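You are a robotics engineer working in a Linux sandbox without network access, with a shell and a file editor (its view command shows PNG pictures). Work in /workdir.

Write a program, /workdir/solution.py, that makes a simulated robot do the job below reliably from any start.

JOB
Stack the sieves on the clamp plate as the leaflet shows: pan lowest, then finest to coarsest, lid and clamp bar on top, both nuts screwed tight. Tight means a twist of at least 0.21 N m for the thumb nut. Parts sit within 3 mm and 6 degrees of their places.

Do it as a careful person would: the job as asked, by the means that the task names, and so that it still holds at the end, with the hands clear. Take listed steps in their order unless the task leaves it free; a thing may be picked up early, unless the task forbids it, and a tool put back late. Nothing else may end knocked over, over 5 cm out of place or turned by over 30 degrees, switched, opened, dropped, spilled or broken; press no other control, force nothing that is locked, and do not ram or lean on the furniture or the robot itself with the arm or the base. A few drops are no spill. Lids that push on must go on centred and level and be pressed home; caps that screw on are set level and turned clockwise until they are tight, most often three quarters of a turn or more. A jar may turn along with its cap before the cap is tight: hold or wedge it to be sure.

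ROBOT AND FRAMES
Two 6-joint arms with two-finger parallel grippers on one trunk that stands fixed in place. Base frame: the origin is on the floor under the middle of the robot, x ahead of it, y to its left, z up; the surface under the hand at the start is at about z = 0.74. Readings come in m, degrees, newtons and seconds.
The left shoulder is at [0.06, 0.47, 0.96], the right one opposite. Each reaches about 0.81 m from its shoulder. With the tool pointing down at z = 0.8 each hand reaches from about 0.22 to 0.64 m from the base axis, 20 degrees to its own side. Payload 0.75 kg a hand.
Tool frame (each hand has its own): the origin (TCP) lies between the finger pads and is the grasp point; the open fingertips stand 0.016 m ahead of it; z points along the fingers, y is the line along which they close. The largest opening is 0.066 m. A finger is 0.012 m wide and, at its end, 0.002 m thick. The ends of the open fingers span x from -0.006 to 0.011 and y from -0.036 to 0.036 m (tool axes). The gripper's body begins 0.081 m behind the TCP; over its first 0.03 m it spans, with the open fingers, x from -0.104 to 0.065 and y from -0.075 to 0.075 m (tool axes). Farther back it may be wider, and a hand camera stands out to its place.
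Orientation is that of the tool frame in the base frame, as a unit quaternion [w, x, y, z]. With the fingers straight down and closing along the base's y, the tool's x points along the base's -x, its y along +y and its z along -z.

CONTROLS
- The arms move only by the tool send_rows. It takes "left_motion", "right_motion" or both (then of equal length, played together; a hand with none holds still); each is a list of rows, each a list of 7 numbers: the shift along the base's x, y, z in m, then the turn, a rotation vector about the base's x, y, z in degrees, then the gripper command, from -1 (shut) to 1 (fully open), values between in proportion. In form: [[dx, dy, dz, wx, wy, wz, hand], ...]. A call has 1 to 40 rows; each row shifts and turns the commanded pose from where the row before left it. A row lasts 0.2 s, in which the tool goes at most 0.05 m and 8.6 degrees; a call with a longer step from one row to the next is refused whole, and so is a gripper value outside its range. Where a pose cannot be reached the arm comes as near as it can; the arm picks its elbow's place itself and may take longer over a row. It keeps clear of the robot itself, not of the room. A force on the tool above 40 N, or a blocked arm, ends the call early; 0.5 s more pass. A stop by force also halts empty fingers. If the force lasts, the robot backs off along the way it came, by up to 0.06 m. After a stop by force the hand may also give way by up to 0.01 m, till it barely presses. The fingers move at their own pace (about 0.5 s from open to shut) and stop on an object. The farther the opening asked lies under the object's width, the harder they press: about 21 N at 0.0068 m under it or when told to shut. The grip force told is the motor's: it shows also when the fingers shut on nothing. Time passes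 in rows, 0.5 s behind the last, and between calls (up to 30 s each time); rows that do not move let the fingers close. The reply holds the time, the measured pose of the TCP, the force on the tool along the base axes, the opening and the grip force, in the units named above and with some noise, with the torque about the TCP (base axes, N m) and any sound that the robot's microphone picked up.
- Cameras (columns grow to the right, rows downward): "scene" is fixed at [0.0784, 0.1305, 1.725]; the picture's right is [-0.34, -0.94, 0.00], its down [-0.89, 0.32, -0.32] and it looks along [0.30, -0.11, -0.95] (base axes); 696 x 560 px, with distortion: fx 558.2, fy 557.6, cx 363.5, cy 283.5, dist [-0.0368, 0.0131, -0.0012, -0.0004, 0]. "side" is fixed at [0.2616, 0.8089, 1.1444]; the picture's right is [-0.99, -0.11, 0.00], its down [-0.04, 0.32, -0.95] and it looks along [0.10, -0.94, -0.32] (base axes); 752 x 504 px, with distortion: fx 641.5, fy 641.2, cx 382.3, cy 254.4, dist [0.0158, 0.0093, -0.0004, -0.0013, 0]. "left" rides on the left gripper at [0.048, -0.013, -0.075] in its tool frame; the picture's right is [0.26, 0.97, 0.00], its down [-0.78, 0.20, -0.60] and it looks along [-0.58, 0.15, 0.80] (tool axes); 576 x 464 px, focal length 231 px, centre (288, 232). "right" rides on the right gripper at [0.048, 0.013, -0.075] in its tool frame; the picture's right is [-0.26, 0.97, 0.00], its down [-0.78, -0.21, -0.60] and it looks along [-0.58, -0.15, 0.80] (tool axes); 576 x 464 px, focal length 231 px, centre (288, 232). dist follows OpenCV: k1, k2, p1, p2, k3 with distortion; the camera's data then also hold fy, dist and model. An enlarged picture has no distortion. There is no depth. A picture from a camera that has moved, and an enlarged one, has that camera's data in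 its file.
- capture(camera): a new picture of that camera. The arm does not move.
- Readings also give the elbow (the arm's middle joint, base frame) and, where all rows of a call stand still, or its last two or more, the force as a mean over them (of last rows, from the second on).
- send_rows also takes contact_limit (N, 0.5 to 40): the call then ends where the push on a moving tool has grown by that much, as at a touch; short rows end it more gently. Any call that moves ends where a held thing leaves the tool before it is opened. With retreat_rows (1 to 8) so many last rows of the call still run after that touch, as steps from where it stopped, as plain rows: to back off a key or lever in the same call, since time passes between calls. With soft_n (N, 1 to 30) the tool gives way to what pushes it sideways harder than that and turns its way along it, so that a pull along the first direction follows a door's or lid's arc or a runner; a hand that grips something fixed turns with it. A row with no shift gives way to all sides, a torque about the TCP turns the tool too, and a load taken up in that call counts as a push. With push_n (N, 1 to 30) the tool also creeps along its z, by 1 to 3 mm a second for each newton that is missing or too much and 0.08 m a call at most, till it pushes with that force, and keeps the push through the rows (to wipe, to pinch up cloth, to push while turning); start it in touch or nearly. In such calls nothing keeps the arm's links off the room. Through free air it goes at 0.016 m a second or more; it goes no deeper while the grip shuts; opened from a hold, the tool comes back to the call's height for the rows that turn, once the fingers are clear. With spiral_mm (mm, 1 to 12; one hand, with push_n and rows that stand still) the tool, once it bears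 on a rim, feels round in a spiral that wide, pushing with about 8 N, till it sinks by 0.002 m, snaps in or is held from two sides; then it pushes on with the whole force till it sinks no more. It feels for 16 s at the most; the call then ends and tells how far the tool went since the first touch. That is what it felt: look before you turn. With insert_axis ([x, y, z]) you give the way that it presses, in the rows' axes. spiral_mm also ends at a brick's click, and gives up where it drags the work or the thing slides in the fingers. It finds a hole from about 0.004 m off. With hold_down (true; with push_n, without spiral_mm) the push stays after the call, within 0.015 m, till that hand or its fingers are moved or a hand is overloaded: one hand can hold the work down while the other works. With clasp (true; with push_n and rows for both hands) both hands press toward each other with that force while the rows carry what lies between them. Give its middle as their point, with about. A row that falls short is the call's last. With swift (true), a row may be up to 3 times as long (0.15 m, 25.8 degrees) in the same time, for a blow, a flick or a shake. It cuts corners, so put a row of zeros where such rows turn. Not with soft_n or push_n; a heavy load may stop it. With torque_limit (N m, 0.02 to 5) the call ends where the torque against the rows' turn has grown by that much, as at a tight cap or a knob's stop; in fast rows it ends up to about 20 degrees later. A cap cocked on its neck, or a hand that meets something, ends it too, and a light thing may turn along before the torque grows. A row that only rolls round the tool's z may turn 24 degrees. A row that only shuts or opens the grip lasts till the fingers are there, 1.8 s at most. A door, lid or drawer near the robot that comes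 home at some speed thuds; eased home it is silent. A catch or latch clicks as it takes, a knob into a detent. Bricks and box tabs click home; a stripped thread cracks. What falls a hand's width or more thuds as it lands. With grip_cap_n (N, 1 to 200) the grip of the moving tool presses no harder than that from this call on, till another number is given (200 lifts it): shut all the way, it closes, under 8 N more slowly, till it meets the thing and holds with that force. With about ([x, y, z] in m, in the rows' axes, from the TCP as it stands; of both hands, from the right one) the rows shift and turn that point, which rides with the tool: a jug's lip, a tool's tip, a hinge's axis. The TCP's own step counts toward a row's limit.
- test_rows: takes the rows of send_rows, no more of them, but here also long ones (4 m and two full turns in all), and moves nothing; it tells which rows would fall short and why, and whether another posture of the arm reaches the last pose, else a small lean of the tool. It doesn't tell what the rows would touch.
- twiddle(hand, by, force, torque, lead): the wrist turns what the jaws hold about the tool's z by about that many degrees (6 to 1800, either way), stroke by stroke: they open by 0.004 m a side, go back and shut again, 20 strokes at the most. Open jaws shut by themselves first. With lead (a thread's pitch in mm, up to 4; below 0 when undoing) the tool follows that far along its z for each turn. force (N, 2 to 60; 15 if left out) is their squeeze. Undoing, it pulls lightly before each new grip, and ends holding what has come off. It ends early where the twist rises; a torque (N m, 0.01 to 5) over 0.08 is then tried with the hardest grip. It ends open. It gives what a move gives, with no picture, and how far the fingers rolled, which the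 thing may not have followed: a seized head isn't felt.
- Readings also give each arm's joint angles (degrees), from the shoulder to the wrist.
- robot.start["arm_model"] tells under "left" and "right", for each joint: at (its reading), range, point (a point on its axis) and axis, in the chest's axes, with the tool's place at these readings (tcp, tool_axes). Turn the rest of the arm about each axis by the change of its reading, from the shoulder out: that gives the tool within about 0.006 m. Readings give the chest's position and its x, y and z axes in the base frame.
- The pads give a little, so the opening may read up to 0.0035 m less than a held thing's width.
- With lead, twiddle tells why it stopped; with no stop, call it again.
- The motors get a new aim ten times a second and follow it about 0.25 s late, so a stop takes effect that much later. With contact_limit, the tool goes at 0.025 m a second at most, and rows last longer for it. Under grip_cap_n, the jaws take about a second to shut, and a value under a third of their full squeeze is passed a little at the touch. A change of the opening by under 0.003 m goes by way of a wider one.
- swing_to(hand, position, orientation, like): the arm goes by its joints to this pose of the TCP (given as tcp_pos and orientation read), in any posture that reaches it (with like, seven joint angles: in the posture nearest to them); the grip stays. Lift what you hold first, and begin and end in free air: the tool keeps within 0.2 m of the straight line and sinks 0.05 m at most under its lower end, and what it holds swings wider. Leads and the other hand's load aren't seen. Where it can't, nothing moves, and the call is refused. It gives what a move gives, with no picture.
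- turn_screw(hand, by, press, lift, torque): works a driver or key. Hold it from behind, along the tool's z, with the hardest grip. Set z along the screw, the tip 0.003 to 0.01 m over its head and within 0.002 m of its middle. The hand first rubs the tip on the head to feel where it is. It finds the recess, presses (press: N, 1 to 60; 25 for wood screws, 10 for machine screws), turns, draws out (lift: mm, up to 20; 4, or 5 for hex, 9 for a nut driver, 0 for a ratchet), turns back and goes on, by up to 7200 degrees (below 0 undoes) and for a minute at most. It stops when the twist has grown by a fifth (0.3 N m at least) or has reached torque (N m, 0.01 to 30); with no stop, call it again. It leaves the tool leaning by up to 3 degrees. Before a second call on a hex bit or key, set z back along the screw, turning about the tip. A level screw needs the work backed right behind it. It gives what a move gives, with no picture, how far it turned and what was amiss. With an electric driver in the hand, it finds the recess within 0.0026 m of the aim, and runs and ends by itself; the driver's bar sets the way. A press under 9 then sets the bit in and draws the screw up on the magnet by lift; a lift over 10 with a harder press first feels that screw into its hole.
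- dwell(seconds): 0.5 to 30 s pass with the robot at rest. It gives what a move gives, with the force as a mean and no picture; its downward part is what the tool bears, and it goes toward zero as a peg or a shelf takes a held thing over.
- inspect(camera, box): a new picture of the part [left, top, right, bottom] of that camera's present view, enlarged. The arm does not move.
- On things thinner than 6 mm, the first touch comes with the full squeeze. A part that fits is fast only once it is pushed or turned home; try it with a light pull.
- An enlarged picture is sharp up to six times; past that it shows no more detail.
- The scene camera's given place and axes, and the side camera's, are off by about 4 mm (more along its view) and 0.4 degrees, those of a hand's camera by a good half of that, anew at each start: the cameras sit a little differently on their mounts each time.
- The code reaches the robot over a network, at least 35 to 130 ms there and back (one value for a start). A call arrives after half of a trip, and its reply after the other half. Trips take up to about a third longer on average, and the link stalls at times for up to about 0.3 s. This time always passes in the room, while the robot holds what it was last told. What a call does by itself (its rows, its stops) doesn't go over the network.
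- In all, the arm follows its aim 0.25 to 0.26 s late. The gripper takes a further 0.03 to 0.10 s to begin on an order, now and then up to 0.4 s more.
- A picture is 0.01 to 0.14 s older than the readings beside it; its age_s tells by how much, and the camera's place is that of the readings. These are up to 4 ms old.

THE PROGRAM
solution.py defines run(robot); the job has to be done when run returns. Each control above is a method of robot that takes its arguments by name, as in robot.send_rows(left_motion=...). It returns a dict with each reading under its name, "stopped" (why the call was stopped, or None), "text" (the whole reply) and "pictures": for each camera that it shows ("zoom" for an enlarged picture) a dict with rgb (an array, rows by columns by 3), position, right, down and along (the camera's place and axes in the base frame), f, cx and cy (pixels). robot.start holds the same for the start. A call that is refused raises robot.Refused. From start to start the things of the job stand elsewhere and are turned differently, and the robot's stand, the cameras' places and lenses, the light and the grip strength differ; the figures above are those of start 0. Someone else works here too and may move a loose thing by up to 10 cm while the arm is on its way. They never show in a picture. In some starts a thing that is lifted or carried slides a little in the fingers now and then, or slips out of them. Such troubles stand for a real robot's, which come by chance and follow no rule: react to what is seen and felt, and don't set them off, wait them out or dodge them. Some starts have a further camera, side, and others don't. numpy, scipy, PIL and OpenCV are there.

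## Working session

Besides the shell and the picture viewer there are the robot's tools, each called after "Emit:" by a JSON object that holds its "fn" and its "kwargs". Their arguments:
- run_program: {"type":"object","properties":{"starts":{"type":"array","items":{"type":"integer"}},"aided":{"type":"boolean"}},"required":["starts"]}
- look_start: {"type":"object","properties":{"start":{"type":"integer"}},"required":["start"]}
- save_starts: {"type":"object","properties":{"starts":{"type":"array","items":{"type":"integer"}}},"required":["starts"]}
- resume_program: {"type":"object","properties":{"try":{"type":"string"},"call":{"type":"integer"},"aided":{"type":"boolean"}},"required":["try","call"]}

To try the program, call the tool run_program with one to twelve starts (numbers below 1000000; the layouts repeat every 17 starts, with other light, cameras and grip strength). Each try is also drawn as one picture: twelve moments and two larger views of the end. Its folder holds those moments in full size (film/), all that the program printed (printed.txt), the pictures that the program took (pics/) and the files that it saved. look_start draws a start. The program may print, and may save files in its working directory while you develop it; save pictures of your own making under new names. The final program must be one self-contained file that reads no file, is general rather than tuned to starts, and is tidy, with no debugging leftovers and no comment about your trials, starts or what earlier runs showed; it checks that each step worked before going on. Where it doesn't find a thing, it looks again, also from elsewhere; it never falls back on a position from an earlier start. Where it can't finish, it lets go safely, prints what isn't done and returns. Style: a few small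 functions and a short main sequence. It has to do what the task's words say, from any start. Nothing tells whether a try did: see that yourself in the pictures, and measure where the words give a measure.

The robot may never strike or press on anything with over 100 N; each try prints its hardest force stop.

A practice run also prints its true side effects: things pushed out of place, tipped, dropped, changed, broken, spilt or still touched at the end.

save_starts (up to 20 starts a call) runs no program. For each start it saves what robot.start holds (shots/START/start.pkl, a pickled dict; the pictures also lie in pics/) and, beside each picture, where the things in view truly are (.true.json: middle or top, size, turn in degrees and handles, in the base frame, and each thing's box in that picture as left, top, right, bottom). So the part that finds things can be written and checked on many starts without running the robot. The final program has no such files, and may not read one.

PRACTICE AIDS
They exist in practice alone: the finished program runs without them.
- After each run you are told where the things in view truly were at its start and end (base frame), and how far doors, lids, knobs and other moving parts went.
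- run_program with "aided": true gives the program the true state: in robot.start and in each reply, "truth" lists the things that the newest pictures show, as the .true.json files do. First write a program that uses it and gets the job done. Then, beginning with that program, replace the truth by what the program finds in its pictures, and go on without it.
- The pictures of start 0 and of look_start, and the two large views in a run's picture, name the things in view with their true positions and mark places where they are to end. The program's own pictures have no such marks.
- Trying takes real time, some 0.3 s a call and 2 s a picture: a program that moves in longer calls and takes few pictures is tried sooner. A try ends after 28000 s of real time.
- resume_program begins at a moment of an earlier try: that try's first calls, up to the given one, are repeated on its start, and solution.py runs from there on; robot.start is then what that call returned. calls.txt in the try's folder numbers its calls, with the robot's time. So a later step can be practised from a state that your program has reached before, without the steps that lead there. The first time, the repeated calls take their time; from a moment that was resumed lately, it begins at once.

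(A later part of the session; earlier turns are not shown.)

View /tmp/m1.png

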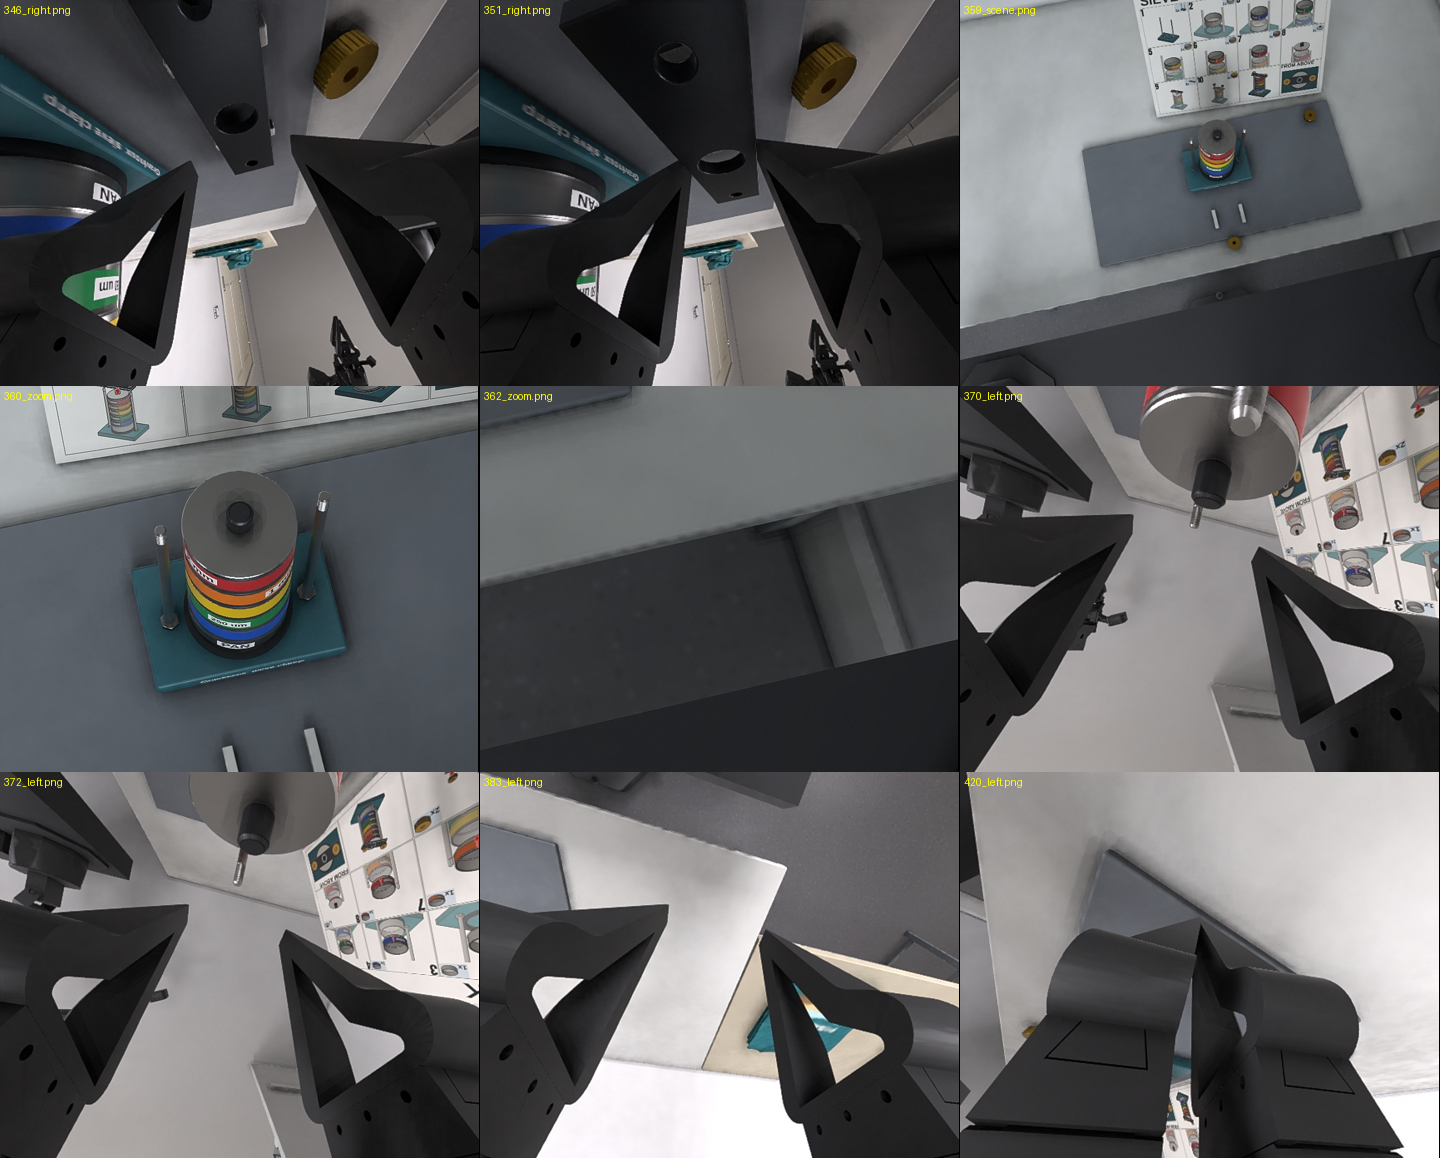

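Emit:
{"fn": "run_program", "kwargs": {"starts": [214,215,216,219,220,221,222,223,224,225,226,227], "aided": false}}

```text
start 214: the program ran to its end; ended at 1692 s after 857 calls; force stops 0; side effects: none; picture: runs/047_start214/film.png
truly, at the start (base frame, m): sieve pan middle [0.4, 0.091, 0.766], turned -14.0 degrees; finest sieve middle [0.537, -0.32, 0.766], turned -135.0 degrees; fine sieve middle [0.303, -0.18, 0.764], turned 29.0 degrees; medium sieve middle [0.331, 0.201, 0.766], turned -113.0 degrees; coarse sieve middle [0.54, -0.192, 0.766], turned 28.0 degrees; coarsest sieve middle [0.52, 0.171, 0.766], turned -135.0 degrees; sieve lid middle [0.546, 0.287, 0.76], turned 169.0 degrees; clamp bar middle [0.362, -0.045, 0.763], turned -90.0 degrees; thumb nut middle [0.301, -0.281, 0.751], turned 114.0 degrees; thumb nut middle [0.37, -0.353, 0.758], turned -4.0 degrees; sieve clamp plate middle [0.487, -0.045, 0.851], turned -90.0 degrees; sieve kit board middle [0.457, -0.045, 0.749], turned -90.0 degrees
truly, at the end (base frame, m): sieve pan middle [0.489, -0.045, 0.785], turned -72.0 degrees; finest sieve middle [0.489, -0.045, 0.811], turned 72.0 degrees; fine sieve middle [0.489, -0.045, 0.836], turned -166.0 degrees; medium sieve middle [0.488, -0.045, 0.862], turned 143.0 degrees; coarse sieve middle [0.488, -0.045, 0.888], turned 55.0 degrees; coarsest sieve middle [0.488, -0.045, 0.914], turned -125.0 degrees; sieve lid middle [0.489, -0.045, 0.938], turned 40.0 degrees; clamp bar middle [0.49, -0.045, 0.938], turned -89.0 degrees; thumb nut middle [0.49, -0.099, 0.95], turned -106.0 degrees; thumb nut middle [0.488, 0.009, 0.95], turned -82.0 degrees
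Setback: the finest sieve isn't where it was
Setback: the clamp bar isn't in the fingers as it should be

start 215: the program ran to its end; ended at 1639 s after 795 calls; force stops 0; side effects: none; picture: runs/047_start215/film.png
truly, at the start (base frame, m): sieve pan middle [0.319, 0.093, 0.766], turned -145.0 degrees; finest sieve middle [0.509, -0.323, 0.766], turned -118.0 degrees; fine sieve middle [0.321, -0.183, 0.766], turned 89.0 degrees; medium sieve middle [0.332, 0.204, 0.766], turned 1.0 degrees; coarse sieve middle [0.583, -0.215, 0.766], turned 2.0 degrees; coarsest sieve middle [0.554, 0.096, 0.766], turned 28.0 degrees; sieve lid middle [0.484, 0.301, 0.756], turned -172.0 degrees; clamp bar middle [0.362, -0.045, 0.763], turned -90.0 degrees; thumb nut middle [0.323, -0.367, 0.75], turned -155.0 degrees; thumb nut middle [0.412, -0.209, 0.758], turned -20.0 degrees; sieve clamp plate middle [0.487, -0.045, 0.851], turned -90.0 degrees; sieve kit board middle [0.457, -0.045, 0.749], turned -90.0 degrees; sieve leaflet middle [0.746, 0.023, 0.873], turned -90.0 degrees
truly, at the end (base frame, m): sieve pan middle [0.487, -0.044, 0.785], turned 82.0 degrees; finest sieve middle [0.487, -0.044, 0.811], turned -16.0 degrees; fine sieve middle [0.487, -0.044, 0.836], turned 167.0 degrees; medium sieve middle [0.487, -0.043, 0.862], turned -99.0 degrees; coarse sieve middle [0.488, -0.044, 0.888], turned 21.0 degrees; coarsest sieve middle [0.489, -0.043, 0.914], turned -12.0 degrees; sieve lid middle [0.489, -0.043, 0.938], turned 44.0 degrees; clamp bar middle [0.488, -0.045, 0.938], turned -89.0 degrees; thumb nut middle [0.488, -0.098, 0.95], turned -134.0 degrees; thumb nut middle [0.487, 0.01, 0.95], turned 88.0 degrees
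Setback: the coarsest sieve isn't where it was

start 216: the program ran to its end; ended at 1658 s after 839 calls; force stops 0; side effects: none; picture: runs/047_start216/film.png
truly, at the start (base frame, m): sieve pan middle [0.343, -0.004, 0.763], turned 141.0 degrees; finest sieve middle [0.543, -0.423, 0.766], turned 101.0 degrees; fine sieve middle [0.343, -0.373, 0.763], turned -14.0 degrees; medium sieve middle [0.409, 0.134, 0.766], turned -100.0 degrees; coarse sieve middle [0.632, -0.289, 0.766], turned -174.0 degrees; coarsest sieve middle [0.584, 0.042, 0.766], turned 106.0 degrees; sieve lid middle [0.581, 0.146, 0.764], turned 171.0 degrees; clamp bar middle [0.412, -0.145, 0.763], turned -90.0 degrees; thumb nut middle [0.325, -0.208, 0.748], turned -76.0 degrees; thumb nut middle [0.457, -0.481, 0.748], turned 164.0 degrees; sieve kit board middle [0.507, -0.145, 0.749], turned -90.0 degrees; sieve clamp plate middle [0.537, -0.145, 0.851], turned -90.0 degrees
truly, at the end (base frame, m): sieve pan middle [0.536, -0.142, 0.785], turned -32.0 degrees; finest sieve middle [0.536, -0.142, 0.811], turned -29.0 degrees; fine sieve middle [0.536, -0.142, 0.836], turned 38.0 degrees; medium sieve middle [0.537, -0.142, 0.862], turned 170.0 degrees; coarse sieve middle [0.538, -0.142, 0.888], turned -170.0 degrees; coarsest sieve middle [0.538, -0.142, 0.914], turned 46.0 degrees; sieve lid middle [0.539, -0.142, 0.938], turned 126.0 degrees; clamp bar middle [0.536, -0.143, 0.938], turned -93.0 degrees; thumb nut middle [0.538, -0.088, 0.95], turned -13.0 degrees; thumb nut middle [0.533, -0.196, 0.95], turned 130.0 degrees
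Setback: the lid isn't where it was

start 219: the program ran to its end; ended at 1531 s after 753 calls; force stops 0; side effects: none; picture: runs/047_start219/film.png
truly, at the start (base frame, m): sieve pan middle [0.291, 0.161, 0.762], turned 90.0 degrees; finest sieve middle [0.529, -0.311, 0.765], turned 32.0 degrees; fine sieve middle [0.372, -0.135, 0.766], turned -90.0 degrees; medium sieve middle [0.415, 0.277, 0.766], turned -150.0 degrees; coarse sieve middle [0.329, -0.341, 0.758], turned 98.0 degrees; coarsest sieve middle [0.436, 0.158, 0.766], turned -90.0 degrees; sieve lid middle [0.539, 0.267, 0.764], turned -35.0 degrees; clamp bar middle [0.362, 0.005, 0.763], turned -90.0 degrees; thumb nut middle [0.276, -0.005, 0.748], turned 3.0 degrees; thumb nut middle [0.427, -0.333, 0.748], turned 78.0 degrees; sieve clamp plate middle [0.487, 0.005, 0.851], turned -90.0 degrees; sieve kit board middle [0.457, 0.005, 0.749], turned -90.0 degrees; sieve leaflet middle [0.728, -0.023, 0.873], turned -86.0 degrees
truly, at the end (base frame, m): sieve pan middle [0.487, 0.004, 0.785], turned 7.0 degrees; finest sieve middle [0.487, 0.004, 0.811], turned 149.0 degrees; fine sieve middle [0.487, 0.004, 0.836], turned -59.0 degrees; medium sieve middle [0.488, 0.004, 0.862], turned 164.0 degrees; coarse sieve middle [0.488, 0.003, 0.888], turned -112.0 degrees; coarsest sieve middle [0.488, 0.003, 0.914], turned -123.0 degrees; sieve lid middle [0.489, 0.003, 0.938], turned -38.0 degrees; clamp bar middle [0.488, 0.004, 0.938], turned -90.0 degrees; thumb nut middle [0.488, 0.058, 0.95], turned 2.0 degrees; thumb nut middle [0.487, -0.05, 0.95], turned -53.0 degrees
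Setback: stopped in row 9 (left hand): the held thing left the tool; the commanded pose is now the measured one

start 220: the program ran to its end; ended at 1567 s after 753 calls; force stops 0; side effects: none; picture: runs/047_start220/film.png
truly, at the start (base frame, m): sieve pan middle [0.395, 0.16, 0.766], turned -5.0 degrees; finest sieve middle [0.553, -0.274, 0.766], turned 28.0 degrees; fine sieve middle [0.332, -0.155, 0.766], turned -57.0 degrees; medium sieve middle [0.299, 0.288, 0.764], turned 49.0 degrees; coarse sieve middle [0.446, -0.145, 0.766], turned 167.0 degrees; coarsest sieve middle [0.487, 0.145, 0.766], turned -90.0 degrees; sieve lid middle [0.559, 0.321, 0.763], turned -24.0 degrees; clamp bar middle [0.362, 0.005, 0.763], turned -90.0 degrees; thumb nut middle [0.39, -0.335, 0.748], turned -171.0 degrees; thumb nut middle [0.298, 0.025, 0.75], turned 176.0 degrees; sieve clamp plate middle [0.487, 0.005, 0.851], turned -90.0 degrees; sieve kit board middle [0.457, 0.005, 0.749], turned -90.0 degrees; sieve leaflet middle [0.756, 0.016, 0.873], turned -84.0 degrees
truly, at the end (base frame, m): sieve pan middle [0.489, 0.005, 0.785], turned 117.0 degrees; finest sieve middle [0.489, 0.005, 0.811], turned 116.0 degrees; fine sieve middle [0.488, 0.004, 0.836], turned -16.0 degrees; medium sieve middle [0.488, 0.004, 0.862], turned -157.0 degrees; coarse sieve middle [0.488, 0.005, 0.888], turned -158.0 degrees; coarsest sieve middle [0.489, 0.005, 0.914], turned -83.0 degrees; sieve lid middle [0.489, 0.005, 0.938], turned -98.0 degrees; clamp bar middle [0.49, 0.004, 0.938], turned -88.0 degrees; thumb nut middle [0.491, -0.049, 0.95], turned 95.0 degrees; thumb nut middle [0.488, 0.059, 0.95], turned -170.0 degrees
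Setback: this is the fine sieve, not the pan

start 221: the program ran to its end; ended at 1604 s after 817 calls; force stops 0; side effects: none; picture: runs/047_start221/film.png
truly, at the start (base frame, m): sieve pan middle [0.299, 0.137, 0.764], turned 143.0 degrees; finest sieve middle [0.464, -0.305, 0.766], turned 178.0 degrees; fine sieve middle [0.372, -0.185, 0.766], turned -90.0 degrees; medium sieve middle [0.389, 0.273, 0.765], turned -144.0 degrees; coarse sieve middle [0.558, -0.238, 0.766], turned -85.0 degrees; coarsest sieve middle [0.489, 0.137, 0.766], turned -165.0 degrees; sieve lid middle [0.525, 0.257, 0.764], turned -17.0 degrees; clamp bar middle [0.362, -0.045, 0.763], turned -90.0 degrees; thumb nut middle [0.28, -0.287, 0.748], turned -66.0 degrees; thumb nut middle [0.269, -0.231, 0.748], turned 54.0 degrees; sieve clamp plate middle [0.487, -0.045, 0.851], turned -90.0 degrees; sieve kit board middle [0.457, -0.045, 0.749], turned -90.0 degrees; sieve leaflet middle [0.735, 0.001, 0.873], turned -95.0 degrees
truly, at the end (base frame, m): sieve pan middle [0.489, -0.045, 0.785], turned 45.0 degrees; finest sieve middle [0.489, -0.045, 0.811], turned 20.0 degrees; fine sieve middle [0.489, -0.045, 0.837], turned 132.0 degrees; medium sieve middle [0.489, -0.045, 0.862], turned 87.0 degrees; coarse sieve middle [0.489, -0.045, 0.888], turned -66.0 degrees; coarsest sieve middle [0.489, -0.044, 0.914], turned 148.0 degrees; sieve lid middle [0.489, -0.044, 0.938], turned -141.0 degrees; clamp bar middle [0.49, -0.044, 0.938], turned -90.0 degrees; thumb nut middle [0.489, -0.099, 0.95], turned 84.0 degrees; thumb nut middle [0.489, 0.009, 0.95], turned -35.0 degrees

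start 222: the program ran to its end; ended at 1607 s after 830 calls; force stops 0; side effects: none; picture: runs/047_start222/film.png
truly, at the start (base frame, m): sieve pan middle [0.413, 0.101, 0.766], turned -26.0 degrees; finest sieve middle [0.553, -0.327, 0.766], turned -142.0 degrees; fine sieve middle [0.391, -0.194, 0.766], turned 78.0 degrees; medium sieve middle [0.294, 0.087, 0.763], turned 73.0 degrees; coarse sieve middle [0.519, -0.209, 0.766], turned 57.0 degrees; coarsest sieve middle [0.542, 0.091, 0.766], turned 17.0 degrees; sieve lid middle [0.507, 0.247, 0.764], turned 17.0 degrees; clamp bar middle [0.362, -0.045, 0.763], turned -90.0 degrees; thumb nut middle [0.301, -0.22, 0.75], turned 153.0 degrees; thumb nut middle [0.406, -0.38, 0.748], turned 46.0 degrees; sieve clamp plate middle [0.487, -0.045, 0.851], turned -90.0 degrees; sieve kit board middle [0.457, -0.045, 0.749], turned -90.0 degrees
truly, at the end (base frame, m): sieve pan middle [0.487, -0.044, 0.785], turned -87.0 degrees; finest sieve middle [0.487, -0.044, 0.811], turned -76.0 degrees; fine sieve middle [0.487, -0.044, 0.837], turned 141.0 degrees; medium sieve middle [0.487, -0.044, 0.862], turned -12.0 degrees; coarse sieve middle [0.487, -0.044, 0.888], turned 79.0 degrees; coarsest sieve middle [0.488, -0.045, 0.914], turned -15.0 degrees; sieve lid middle [0.488, -0.045, 0.938], turned 92.0 degrees; clamp bar middle [0.488, -0.043, 0.938], turned -89.0 degrees; thumb nut middle [0.487, 0.01, 0.95], turned 49.0 degrees; thumb nut middle [0.488, -0.098, 0.95], turned -87.0 degrees

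start 223: the program ran to its end; ended at 1526 s after 796 calls; force stops 0; side effects: none; picture: runs/047_start223/film.png
truly, at the start (base frame, m): sieve pan middle [0.372, 0.145, 0.766], turned -90.0 degrees; finest sieve middle [0.483, -0.328, 0.762], turned 179.0 degrees; fine sieve middle [0.372, -0.135, 0.766], turned -90.0 degrees; medium sieve middle [0.385, 0.293, 0.766], turned -14.0 degrees; coarse sieve middle [0.56, -0.14, 0.766], turned -111.0 degrees; coarsest sieve middle [0.487, 0.145, 0.766], turned -90.0 degrees; sieve lid middle [0.522, 0.305, 0.764], turned 144.0 degrees; clamp bar middle [0.362, 0.005, 0.763], turned -90.0 degrees; thumb nut middle [0.289, 0.085, 0.748], turned 63.0 degrees; thumb nut middle [0.277, -0.197, 0.748], turned -43.0 degrees; sieve clamp plate middle [0.487, 0.005, 0.851], turned -90.0 degrees; sieve kit board middle [0.457, 0.005, 0.749], turned -90.0 degrees
truly, at the end (base frame, m): sieve pan middle [0.488, 0.005, 0.785], turned -136.0 degrees; finest sieve middle [0.487, 0.005, 0.811], turned -39.0 degrees; fine sieve middle [0.487, 0.005, 0.836], turned -62.0 degrees; medium sieve middle [0.487, 0.004, 0.862], turned -60.0 degrees; coarse sieve middle [0.487, 0.005, 0.888], turned -96.0 degrees; coarsest sieve middle [0.487, 0.005, 0.914], turned -81.0 degrees; sieve lid middle [0.487, 0.005, 0.938], turned 143.0 degrees; clamp bar middle [0.489, 0.004, 0.938], turned -90.0 degrees; thumb nut middle [0.488, 0.059, 0.95], turned 36.0 degrees; thumb nut middle [0.488, -0.049, 0.95], turned 144.0 degrees
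Setback: the finest sieve doesn't sit properly

start 224: the program ran to its end; ended at 1767 s after 886 calls; force stops 0; side effects: none; picture: runs/047_start224/film.png
truly, at the start (base frame, m): sieve pan middle [0.507, 0.222, 0.766], turned 80.0 degrees; finest sieve middle [0.514, -0.271, 0.766], turned -48.0 degrees; fine sieve middle [0.578, -0.146, 0.766], turned -75.0 degrees; medium sieve middle [0.395, 0.293, 0.766], turned -54.0 degrees; coarse sieve middle [0.369, -0.317, 0.764], turned -174.0 degrees; coarsest sieve middle [0.626, 0.146, 0.766], turned 25.0 degrees; sieve lid middle [0.623, 0.3, 0.764], turned 108.0 degrees; clamp bar middle [0.412, 0.005, 0.763], turned -90.0 degrees; thumb nut middle [0.35, -0.11, 0.75], turned 174.0 degrees; thumb nut middle [0.345, 0.002, 0.748], turned 96.0 degrees; sieve clamp plate middle [0.537, 0.005, 0.851], turned -90.0 degrees; sieve kit board middle [0.507, 0.005, 0.749], turned -90.0 degrees
truly, at the end (base frame, m): sieve pan middle [0.539, 0.004, 0.785], turned -173.0 degrees; finest sieve middle [0.538, 0.004, 0.811], turned 55.0 degrees; fine sieve middle [0.538, 0.004, 0.836], turned -58.0 degrees; medium sieve middle [0.539, 0.005, 0.862], turned -167.0 degrees; coarse sieve middle [0.539, 0.004, 0.888], turned -19.0 degrees; coarsest sieve middle [0.54, 0.004, 0.914], turned 11.0 degrees; sieve lid middle [0.54, 0.004, 0.938], turned 106.0 degrees; clamp bar middle [0.54, 0.004, 0.937], turned -90.0 degrees; thumb nut middle [0.539, -0.05, 0.95], turned -96.0 degrees; thumb nut middle [0.538, 0.058, 0.95], turned 63.0 degrees

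start 225: the program ran to its end; ended at 1891 s after 1045 calls; force stops 0; side effects: none; picture: runs/047_start225/film.png
truly, at the start (base frame, m): sieve pan middle [0.422, 0.145, 0.766], turned -90.0 degrees; finest sieve middle [0.537, -0.245, 0.766], turned -90.0 degrees; fine sieve middle [0.354, -0.271, 0.765], turned 36.0 degrees; medium sieve middle [0.335, 0.269, 0.762], turned -151.0 degrees; coarse sieve middle [0.621, -0.14, 0.766], turned -105.0 degrees; coarsest sieve middle [0.557, 0.184, 0.766], turned -175.0 degrees; sieve lid middle [0.596, 0.312, 0.764], turned 97.0 degrees; clamp bar middle [0.412, 0.005, 0.763], turned -90.0 degrees; thumb nut middle [0.494, -0.334, 0.748], turned 13.0 degrees; thumb nut middle [0.332, -0.112, 0.748], turned -178.0 degrees; sieve kit board middle [0.507, 0.005, 0.749], turned -90.0 degrees; sieve clamp plate middle [0.537, 0.005, 0.851], turned -90.0 degrees
truly, at the end (base frame, m): sieve pan middle [0.537, 0.005, 0.785], turned -170.0 degrees; finest sieve middle [0.536, 0.006, 0.811], turned 0.0 degrees; fine sieve middle [0.536, 0.006, 0.837], turned 19.0 degrees; medium sieve middle [0.536, 0.007, 0.863], turned -91.0 degrees; coarse sieve middle [0.536, 0.006, 0.889], turned -83.0 degrees; coarsest sieve middle [0.536, 0.006, 0.915], turned 145.0 degrees; sieve lid middle [0.537, 0.005, 0.939], turned 37.0 degrees; clamp bar middle [0.537, 0.006, 0.938], turned -89.0 degrees; thumb nut middle [0.529, -0.047, 0.958], turned -141.0 degrees; thumb nut middle [0.537, 0.059, 0.952], turned -12.0 degrees
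Setback: stopped in row 13 (left hand): the held thing left the tool; the commanded pose is now the measured one
Setback: the lid has slid to the fingers' ends
Setback: stopped in row 1 (right hand): the held thing left the tool; the commanded pose is now the measured one
Setback: the right nut doesn't sit properly
Setback: the right nut doesn't run down its rod
Setback: the right nut isn't where it was
Setback: the right nut isn't where it was
Setback: the right nut isn't where it was
Setback: the right nut isn't where it was
Setback: the left hand has no room with the right nut
Setback: the left hand has no room with the right nut
Setback: no hand can bring the right nut to its seat
Not done: putting on the right nut, snugging the right nut, tightening the left nut, tightening the right nut

start 226: the program ran to its end; ended at 1724 s after 896 calls; force stops 0; side effects: none; picture: runs/047_start226/film.png
truly, at the start (base frame, m): sieve pan middle [0.372, 0.095, 0.766], turned -90.0 degrees; finest sieve middle [0.396, -0.35, 0.766], turned -174.0 degrees; fine sieve middle [0.356, -0.227, 0.766], turned 42.0 degrees; medium sieve middle [0.355, 0.237, 0.766], turned 117.0 degrees; coarse sieve middle [0.487, -0.185, 0.766], turned -90.0 degrees; coarsest sieve middle [0.495, 0.1, 0.766], turned -108.0 degrees; sieve lid middle [0.581, 0.235, 0.764], turned 104.0 degrees; clamp bar middle [0.362, -0.045, 0.763], turned -90.0 degrees; thumb nut middle [0.3, -0.043, 0.75], turned -24.0 degrees; thumb nut middle [0.562, -0.297, 0.758], turned 114.0 degrees; sieve clamp plate middle [0.487, -0.045, 0.851], turned -90.0 degrees; sieve kit board middle [0.457, -0.045, 0.749], turned -90.0 degrees; sieve leaflet middle [0.733, -0.144, 0.873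], turned -93.0 degrees
truly, at the end (base frame, m): sieve pan middle [0.488, -0.044, 0.785], turned -106.0 degrees; finest sieve middle [0.488, -0.044, 0.811], turned 57.0 degrees; fine sieve middle [0.488, -0.044, 0.836], turned -111.0 degrees; medium sieve middle [0.487, -0.043, 0.862], turned 12.0 degrees; coarse sieve middle [0.488, -0.043, 0.888], turned -53.0 degrees; coarsest sieve middle [0.488, -0.044, 0.914], turned -147.0 degrees; sieve lid middle [0.488, -0.044, 0.938], turned 8.0 degrees; clamp bar middle [0.489, -0.044, 0.937], turned -91.0 degrees; thumb nut middle [0.488, 0.009, 0.95], turned 64.0 degrees; thumb nut middle [0.488, -0.099, 0.95], turned -50.0 degrees

start 227: the program ran to its end; ended at 1893 s after 964 calls; force stops 1, the hardest at 40 N; side effects: none; picture: runs/047_start227/film.png
truly, at the start (base frame, m): sieve pan middle [0.377, 0.098, 0.766], turned 137.0 degrees; finest sieve middle [0.572, -0.386, 0.761], turned -127.0 degrees; fine sieve middle [0.393, -0.233, 0.766], turned 42.0 degrees; medium sieve middle [0.365, 0.28, 0.763], turned 163.0 degrees; coarse sieve middle [0.526, -0.231, 0.766], turned 92.0 degrees; coarsest sieve middle [0.552, 0.126, 0.766], turned -73.0 degrees; sieve lid middle [0.499, 0.239, 0.764], turned -178.0 degrees; clamp bar middle [0.412, -0.045, 0.763], turned -90.0 degrees; thumb nut middle [0.431, -0.324, 0.758], turned 31.0 degrees; thumb nut middle [0.365, -0.35, 0.758], turned 22.0 degrees; sieve clamp plate middle [0.537, -0.045, 0.851], turned -90.0 degrees; sieve kit board middle [0.507, -0.045, 0.749], turned -90.0 degrees
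truly, at the end (base frame, m): sieve pan middle [0.541, -0.044, 0.785], turned 120.0 degrees; finest sieve middle [0.542, -0.044, 0.811], turned -17.0 degrees; fine sieve middle [0.542, -0.044, 0.837], turned -59.0 degrees; medium sieve middle [0.543, -0.044, 0.862], turned 42.0 degrees; coarse sieve middle [0.543, -0.044, 0.888], turned 139.0 degrees; coarsest sieve middle [0.544, -0.044, 0.914], turned -38.0 degrees; sieve lid middle [0.544, -0.044, 0.938], turned -93.0 degrees; clamp bar middle [0.542, -0.045, 0.938], turned -87.0 degrees; thumb nut middle [0.538, 0.009, 0.95], turned -26.0 degrees; thumb nut middle [0.544, -0.099, 0.95], turned -136.0 degrees
Setback: the left hand has no room with the medium sieve
Setback: stopped in row 4 (left hand): the force on the tool passed its limit at 40 N (the readings are from after the stop); the commanded pose is now the measured one
```

```bash
cd /workdir && cat src/b_shapes.py src/e_bench.py src/i_nuts.py
```

```text
# ---------------------------------------------------------------- shapes

RIM, WALL, SIEVE_HEIGHT, SKIRT = 0.038, 0.0025, 0.032, 0.006
BOARD_HEIGHT, PLATE_HEIGHT, LID_HEIGHT, BAR_HEIGHT = 0.010, 0.018, 0.008, 0.008
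ROD_Y, ROD_TOP, NUT_RADIUS, NUT_HEIGHT, PITCH = 0.054, 0.185, 0.015, 0.017, 0.00125
TABLE_TOP, BOARD_HALF = 0.74, np.array([0.145, 0.31])


@dataclass(eq=False)
class Shape:
    """A thing's looks and bulk. Its origin is the middle of its underside; of plate and board, of their top.

    circles: (y, z, radius); sides of upright cylinders: (y, low, high, radius); lines: point
    pairs; solids: (x, y, low, high, half length or radius, half width or None).
    """
    circles: list
    sides: list
    lines: list
    solids: list
    hollow: bool = False


def rectangle(x, z, half_x, half_y):
    corners = [(x + a * half_x, b * half_y, z) for a, b in ((-1, -1), (1, -1), (1, 1), (-1, 1))]
    return [(corners[i - 1], corners[i]) for i in range(4)]


WALL_EDGES = [(0, 0.0316, 0.0378), (0, 0.0314, 0.0352), (0, 0.007, 0.0352), (0, 0.0064, 0.033)]
PAN = Shape(WALL_EDGES + [(0, SKIRT, 0.0378)], [(0, SKIRT, 0.031, RIM)], [],
            [(0, 0, SKIRT, SIEVE_HEIGHT, 0.0378, None)], hollow=True)
SIEVE = Shape(WALL_EDGES + [(0, 0.0285, RIM), (0, 0.0102, RIM)], PAN.sides, [], PAN.solids, hollow=True)
LID = Shape([(0, LID_HEIGHT, RIM), (0, 0.011, 0.009), (0, 0.026, 0.009), (0, 0.028, 0.00725)],
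            [(0, 0.011, 0.026, 0.009)], [],
            [(0, 0, 0.005, LID_HEIGHT, RIM, None), (0, 0, LID_HEIGHT, 0.0262, 0.009, None)])
NUT = Shape([(0, NUT_HEIGHT, 0.0144), (0, NUT_HEIGHT, 0.00435), (0, 0.005, 0.0146)],
            [(0, 0.006, 0.016, NUT_RADIUS)], [], [(0, 0, 0.005, NUT_HEIGHT, 0.0144, None)])
BAR = Shape([(y, BAR_HEIGHT, r) for y, r in ((-ROD_Y, 0.0047), (0, 0.0117), (ROD_Y, 0.0047))], [],
            rectangle(0, BAR_HEIGHT, 0.0178, 0.0678) + rectangle(0, 0, 0.0178, 0.0678)
            + [((x, y, 0), (x, y, BAR_HEIGHT)) for x in (-0.0178, 0.0178) for y in (-0.0678, 0.0678)],
            [(0, 0, 0, BAR_HEIGHT, 0.0178, 0.0678)])
STAND = Shape([(0, 0.007, 0.042), (0, 0, 0.042)]
              + [(y, ROD_TOP, 0.0027) for y in (-ROD_Y, ROD_Y)],
              [(y, 0.008, ROD_TOP - 0.002, 0.0038) for y in (-ROD_Y, ROD_Y)],
              rectangle(0, -0.001, 0.0496, 0.0746) + rectangle(0, 0.001 - PLATE_HEIGHT, 0.0496, 0.0746),
              [(0, 0, -PLATE_HEIGHT, -0.001, 0.0496, 0.0746), (0, 0, -0.001, 0.007, 0.042, None)]
              + [(0, y, 0, ROD_TOP, 0.0038, None) for y in (-ROD_Y, ROD_Y)])
BOARD = Shape([], [], rectangle(0, 0, *BOARD_HALF),
              [(0, 0, -0.1, 0, *BOARD_HALF), (0.3, 0, -0.1, -BOARD_HEIGHT, 0.7, 1.0)])
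BAR_RESTS = Shape([], [], [], [(-0.095, y, 0, 0.009, 0.022, 0.004) for y in (-0.031, 0.031)])
BAR_HOME = shift(-0.095, 0, 0.009)
LEAFLET = Shape([], [], [], [(x + 0.1, 0, -0.1, z, 0.1, 0.33) for x, z in ((0.165, 0.05), (0.2, 0.12), (0.24, 0.26))])
TRUNK = Shape([], [], [], [(0, 0, -0.5, -0.125, 0.19, 0.7)])


def outline(shape, eye, f, gap=5.0):
    """Points about gap pixels apart on the edges seen from eye, their tangents and edge numbers."""
    pieces = []
    for y, z, r in shape.circles:
        count = int(np.clip(2 * np.pi * r * f / norm(eye - (0, y, z)) / gap, 8, 90))
        a = np.arange(count) * 2 * np.pi / count
        pieces.append((np.c_[r * np.cos(a), y + r * np.sin(a), z + 0 * a], np.c_[-np.sin(a), np.cos(a), 0 * a]))
    lines = []
    for (y, low, high, r), side in itertools.product(shape.sides, (-1, 1)):
        toward = eye[:2] - (0, y)
        a = bearing(toward) + side * np.arccos(r / max(norm(toward), r))
        lines.append([(r * np.cos(a), y + r * np.sin(a), z) for z in (low, high)[::side]])
    for a, b in np.reshape(lines + shape.lines, (-1, 2, 3)):
        angle = norm((a - eye) / norm(a - eye) - (b - eye) / norm(b - eye))
        count = int(min(angle * f / gap, 40))
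        pieces.append((a + np.outer(np.arange(count) + 0.5, b - a) / max(count, 1),
                       np.tile((b - a) / norm(b - a), (count, 1))))
    numbers = np.concatenate([np.full(len(p), i) for i, (p, _) in enumerate(pieces)])
    return np.vstack([p for p, _ in pieces]), np.vstack([t for _, t in pieces]), numbers


def hidden(points, eye, shape, T, grow=-0.0003):
    """Which points the thing at T hides from eye."""
    start = apply(inv(T), points)
    ray = apply(inv(T), eye) - start + 1e-12
    result = np.zeros(len(points), bool)
    for x, y, low, high, a, b in shape.solids:
        p = start - (x, y, (low + high) / 2)
        half = np.array([a, b or a, (high - low) / 2]) + grow
        ends = np.sort([(-half - p) / ray, (half - p) / ray], axis=0)
        if b is None:
            rr, pr, pp = (ray[:, :2] ** 2).sum(1), (p * ray)[:, :2].sum(1), (p[:, :2] ** 2).sum(1)
            root = np.sqrt(np.maximum(pr ** 2 - rr * (pp - half[0] ** 2), 0))
            ends[:, :, 0] = ends[:, :, 1] = (-pr - root) / rr, (-pr + root) / rr
        cut = np.maximum(ends[0].max(1), 0) < np.minimum(ends[1].min(1), 1)
        if shape.hollow:
            cut &= (ends[0].max(1) > 0) | (ends[1, :, 0] < ends[1, :, 2])
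        result |= cut
    return result


def distance(points, things):
    """Each point's distance from the nearest of the things, below zero inside."""
    nearest = np.full(points.shape[:-1], 1.0)
    for shape, T in things:
        local = apply(inv(T), points)
        for x, y, low, high, a, b in shape.solids:
            p = np.abs(local - (x, y, (low + high) / 2))
            sideways = [np.hypot(p[..., 0], p[..., 1]) - a] if b is None else [p[..., 0] - a, p[..., 1] - b]
            d = np.array(sideways + [p[..., 2] - (high - low) / 2])
            nearest = np.minimum(nearest, norm(np.maximum(d, 0), axis=0) + np.minimum(d.max(0), 0))
    return nearest


def hull(shape):
    """Points on the outer edges of a thing."""
    _, _, _, high, a, b = shape.solids[0]
    if b is None:
        ring = [(a * np.cos(t), a * np.sin(t)) for t in np.arange(20) * np.pi / 10]
    else:
        ring = list(itertools.product((-a, 0, a), np.linspace(-b, b, 11)))
    return np.array([(x, y, z) for x, y in ring for z in (0, high)])


def bulk(shape):
    """Balls (x, y, z, radius) that fill a thing, so that no rod fits between them."""
    _, _, _, high, a, b = shape.solids[0]
    edge = hull(shape)
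    core = edge[::2, :2] * (1 - high / 2 / np.array([a, b or a]))
    core = np.vstack([core, 0.6 * core[::2], 0.25 * core[::4]])
    return np.vstack([edge @ np.eye(3, 4), np.c_[core, np.full_like(core, high / 2)]])


# In the tool's frame: the middle of the fingertips; in millimetres, one shut finger's two long edges,
# its corners with some room to spare, and balls (x, y, z, radius) that fill the finger and the hand.
TIPS = np.array([0.0025, 0.0, 0.015])
FINGER_EDGES = [(7.9, 2.5, 17.7), (17.2, 22.1, -27.8), (-2.3, 0.2, 16.2), (-25.5, 6.6, -48.2)]
FINGER_CORNERS = ([(9, -1, 18), (-4, -1, 18), (9, 3.5, 18), (19, 24, -28), (19, 3, -28), (-29, 5, -50)],
                  [(x, y, z) for x, z in ((18, -34), (24, -38), (26, -45), (19, -70), (-28, -50)) for y in (5, 26)])
FINGER_BALLS = [(0, 2, 13.5, 3), (5.5, 2, 13.5, 3), (-3, 4.5, 5, 4), (6.5, 4.5, 5, 4), (-6, 8, -8, 6), (7, 8, -8, 6),
                (-9, 12, -24, 9), (8, 12, -24, 9), (-15, 16, -45, 12), (14, 16, -45, 12), (0, 18, -68, 20)]
HAND_BALLS = ([(x, y, -94, 18) for x in (-10, 16) for y in range(-63, 64, 21)]
              + [(0, 0, z, 38) for z in (-122, -148, -174, -200)] + [(-80, 0, -110, 36), (-45, 0, -125, 22)])


def both_fingers(points, width):
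    one = np.array(points) * MM
    one[:, 1] += width / 2
    other = one.copy()
    other[:, 1] *= -1
    return np.array([one, other])
# ---------------------------------------------------------------- the bench

# The sieves from the lowest up, with the hue of the band that the leaflet shows on each, and its spread.
BAND_HUES = {"finest sieve": (224, 18), "fine sieve": (138, 25), "medium sieve": (47, 14),
             "coarse sieve": (21, 11), "coarsest sieve": (356, 14)}
NUT_ENTRY, NUT_SEAT = 0.0034, 0.174


@dataclass(eq=False)
class Part:
    """A loose part: its seat on the stand, how deep it sinks into that, and its pose, if that is known."""
    name: str
    shape: Shape
    seat: np.ndarray
    depth: float
    T: np.ndarray = None
    placed: bool = False
    gap: float = 0.0  # How far a nut on its rod still is above the bar, going by its turns.
    mishaps: list = field(default_factory=list)  # The hands that have lost it or had to give it up.


def kit():
    """The parts in the order in which they go on."""
    stack = [("pan", PAN), *((name, SIEVE) for name in BAND_HUES), ("lid", LID)]
    return ([Part(*part, shift(z=0.001 + i * (SIEVE_HEIGHT - SKIRT)), SKIRT) for i, part in enumerate(stack)]
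            + [Part("clamp bar", BAR, shift(z=NUT_SEAT - BAR_HEIGHT), ROD_TOP - NUT_SEAT + BAR_HEIGHT)]
            + [Part(name, NUT, shift(0, y, ROD_TOP - NUT_ENTRY), NUT_ENTRY)
               for name, y in (("left nut", ROD_Y), ("right nut", -ROD_Y))])


class Bench:
    """What is known of the room: the board, the stand (the plate with its rods) and the parts."""

    def __init__(self, robot):
        self.robot, self.arms, self.parts = robot, [Arm(robot, "left"), Arm(robot, "right")], kit()
        self.trunk, self.board, self.stand, self.camera_error = pose(p=robot.start["chest position"]), None, None, 0

    def picture(self, box=None):
        view = photograph(self.robot, "scene", box)
        view.T[2, 3] += self.camera_error
        return view

    def built(self):
        return self.things(*(part for part in self.parts if not part.placed))

    def things(self, *but):
        return [(STAND, self.stand)] + [(p.shape, p.T) for p in self.parts if p.T is not None and p not in but]

    def obstacles(self, *but):
        fixed = [(TRUNK, self.trunk)] + [(shape, self.board) for shape in (BOARD, BAR_RESTS, LEAFLET)]
        return fixed + self.things(*but)

    def move_stand(self, T):
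        """Takes note if the stand, with all that is on it, has clearly moved to T."""
        T = level(T, self.stand[2, 3])
        log("stand moved", norm(apply(T - self.stand, hull(STAND)), axis=1).max() / MM)  #DBG
        if norm(apply(T - self.stand, hull(STAND)), axis=1).max() > 2 * MM:
            self.stand = T
            for part in self.parts:
                part.T = level(T @ part.seat, part.T[2, 3]) if part.placed else part.T
# ---------------------------------------------------------------- the nuts

TWISTS = (0.22, 0.28, 0.34)  # The first of these is tight; the others add a margin where the grip allows it.
LIGHT_GRIP = 9


def widest_stroke(arm, bench, nut, grasp):
    """The tool's poses in the nut's frame, 5 degrees apart, in the widest easy clockwise stroke round it."""
    T = level(bench.stand @ nut.seat, bench.stand[2, 3] + NUT_SEAT + 0.002)
    poses, room = stances(arm, bench, nut, T, grasp)
    room[arm.joints(poses)[:, 2] < STEADY_ELBOW - 7 * DEG] = 0
    order = np.roll(np.arange(len(room)), -room.argmin())[::-1]
    runs = [list(run) for ample, run in itertools.groupby(order, lambda i: room[i] > 0.3) if ample]
    stroke = poses[max(runs, key=len, default=[])]
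    while len(stroke) > 27 or len(stroke) > 16 and arm.leeway(stroke[[0, -1]]).min() < 14 * DEG:
        stroke = stroke[1:] if arm.leeway(stroke[0]) < arm.leeway(stroke[-1]) else stroke[:-1]
    return pose(p=-T[:3, 3]) @ stroke


def start_thread(arm, bench):
    """Turns the nut that the hand has set on its rod as far as the arm easily can, pressing lightly."""
    T = level(arm.tool() @ arm.hold, (bench.stand @ arm.part.seat)[2, 3] - 2 * MM)
    path = T @ turn("z", -np.arange(5, 95, 5) * DEG) @ inv(arm.hold)
    leeway = np.minimum(arm.leeway(path), arm.leeway(shift(z=HOVER) @ path))
    easy = (leeway > 6 * DEG) & (arm.clearance(path, bench.obstacles(arm.part), NUT_OPENING) > 0)
    count = max(np.cumprod(easy).sum(), 1)
    log("start thread", count * 5)  #DBG
    arm.part.gap = ROD_TOP - NUT_ENTRY - NUT_SEAT - PITCH * count / 72
    with contextlib.suppress(Trouble):
        arm.follow(path[:count], free=False)


def reach_nut(bench, nut):
    """Brings the open hand that turns this nut best round it. Gives that arm and its stroke."""
    strokes = [(arm, widest_stroke(arm, bench, nut, grasp)) for arm in bench.arms for grasp in grasps(NUT)]
    _, arm, stroke = best((len(s) and len(s) - 40 * s[0, 2, 2], arm, s) for arm, s in strokes)
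    log("stroke", arm.name, len(stroke), len(stroke) and 180 - tilt(stroke[0]) / DEG)  #DBG
    if len(stroke) < 4:
        raise Trouble(f"no hand has room to turn the {nut.name}")
    arm.opening = NUT_OPENING
    travel(arm, bench, pose(p=nut.T[:3, 3] + HOVER * UP) @ stroke[len(stroke) // 2])
    take_bearings(arm, bench)
    look_at(arm, bench, nut, (3, 2))
    arm.settle(pose(p=nut.T[:3, 3]) @ stroke[len(stroke) // 2], within=2 * MM)
    return arm, stroke


def nut_gap(arm, bench, nut):
    """How far above its place on the level bar the hand's camera shows the nut."""
    look_at(arm, bench, nut, (2, 2))
    log("gap", mmdeg(nut.T[:3, 3] - apply(bench.stand, (0, nut.seat[1, 3], NUT_SEAT))), "counted %.1f" % (nut.gap / MM))  #DBG
    return nut.T[2, 3] - bench.stand[2, 3] - NUT_SEAT


def turn_nut(arm, nut, stroke, force, twist):
    """One stroke: back round the nut, grip, turn and let go. Tells whether the nut withstood the twist."""
    path = pose(p=nut.T[:3, 3]) @ stroke
    here = norm(path[:, :3, :3] - arm.tool()[:3, :3], axis=(1, 2)).argmin()
    arm.follow(path[:here + 1:3][::-1])
    arm.trim(path[0], 2.5 * MM)
    try:
        arm.grip(0, force)
        if arm.width < 1.7 * NUT_RADIUS:
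            raise Trouble(f"the {nut.name} isn't between the fingers")
        arm.follow(path[:0:-3][::-1] if force == LIGHT_GRIP else path[1:], free=False, torque_limit=twist)
        return False
    except Trouble as stop:
        if not any(word in str(stop) for word in ("torque", "left the tool")):
            raise
        return "torque" in str(stop)
    finally:
        arm.grip(NUT_OPENING)


def run_down(bench, nut):
    """Spins a nut down till it is a millimetre above the bar, and no farther: alone it would tip the bar.

    The turns tell its height best; the camera tells if it stays behind them.
    """
    arm, stroke = reach_nut(bench, nut)
    lead, misjudged = PITCH * (len(stroke) - 1) / 72, nut_gap(arm, bench, nut) - nut.gap
    for count in range(1, int(10 * MM / lead)):
        turn_nut(arm, nut, stroke, LIGHT_GRIP, TWISTS[0])
        nut.T, nut.gap = shift(z=-lead) @ nut.T, nut.gap - lead
        if count % 3 == 0:
            nut.gap = max(nut.gap, nut_gap(arm, bench, nut) - misjudged - MM)
        if nut.gap < MM + lead / 2:
            return
    if nut.gap > 5 * MM:
        nut.placed, nut.gap = False, 0
    raise Trouble(f"the {nut.name} doesn't run down its rod")


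def tighten(bench, nut, twists):
    """Turns a nut in short, firm strokes against ever higher twists."""
    put_on(bench, nut)
    arm, stroke = reach_nut(bench, nut)
    if "PARTIAL" in globals(): return turn_nut(arm, nut, stroke, LIGHT_GRIP, TWISTS[0]), nut_gap(arm, bench, nut)  #DBG
    stroke = stroke[max(len(stroke) // 2 - 6, 0):][:12]
    withstood, spare = 0, 180 // len(stroke)
    while spare and withstood < len(twists):
        log("twist", twists[withstood])  #DBG
        firm = turn_nut(arm, nut, stroke, 200, twists[withstood])
        withstood, spare, gap = withstood + firm, 4 if firm else spare - 1, nut_gap(arm, bench, nut)
    if abs(gap) > 4 * MM or not withstood:
        raise Trouble(f"the {nut.name} isn't tight on the bar")
```

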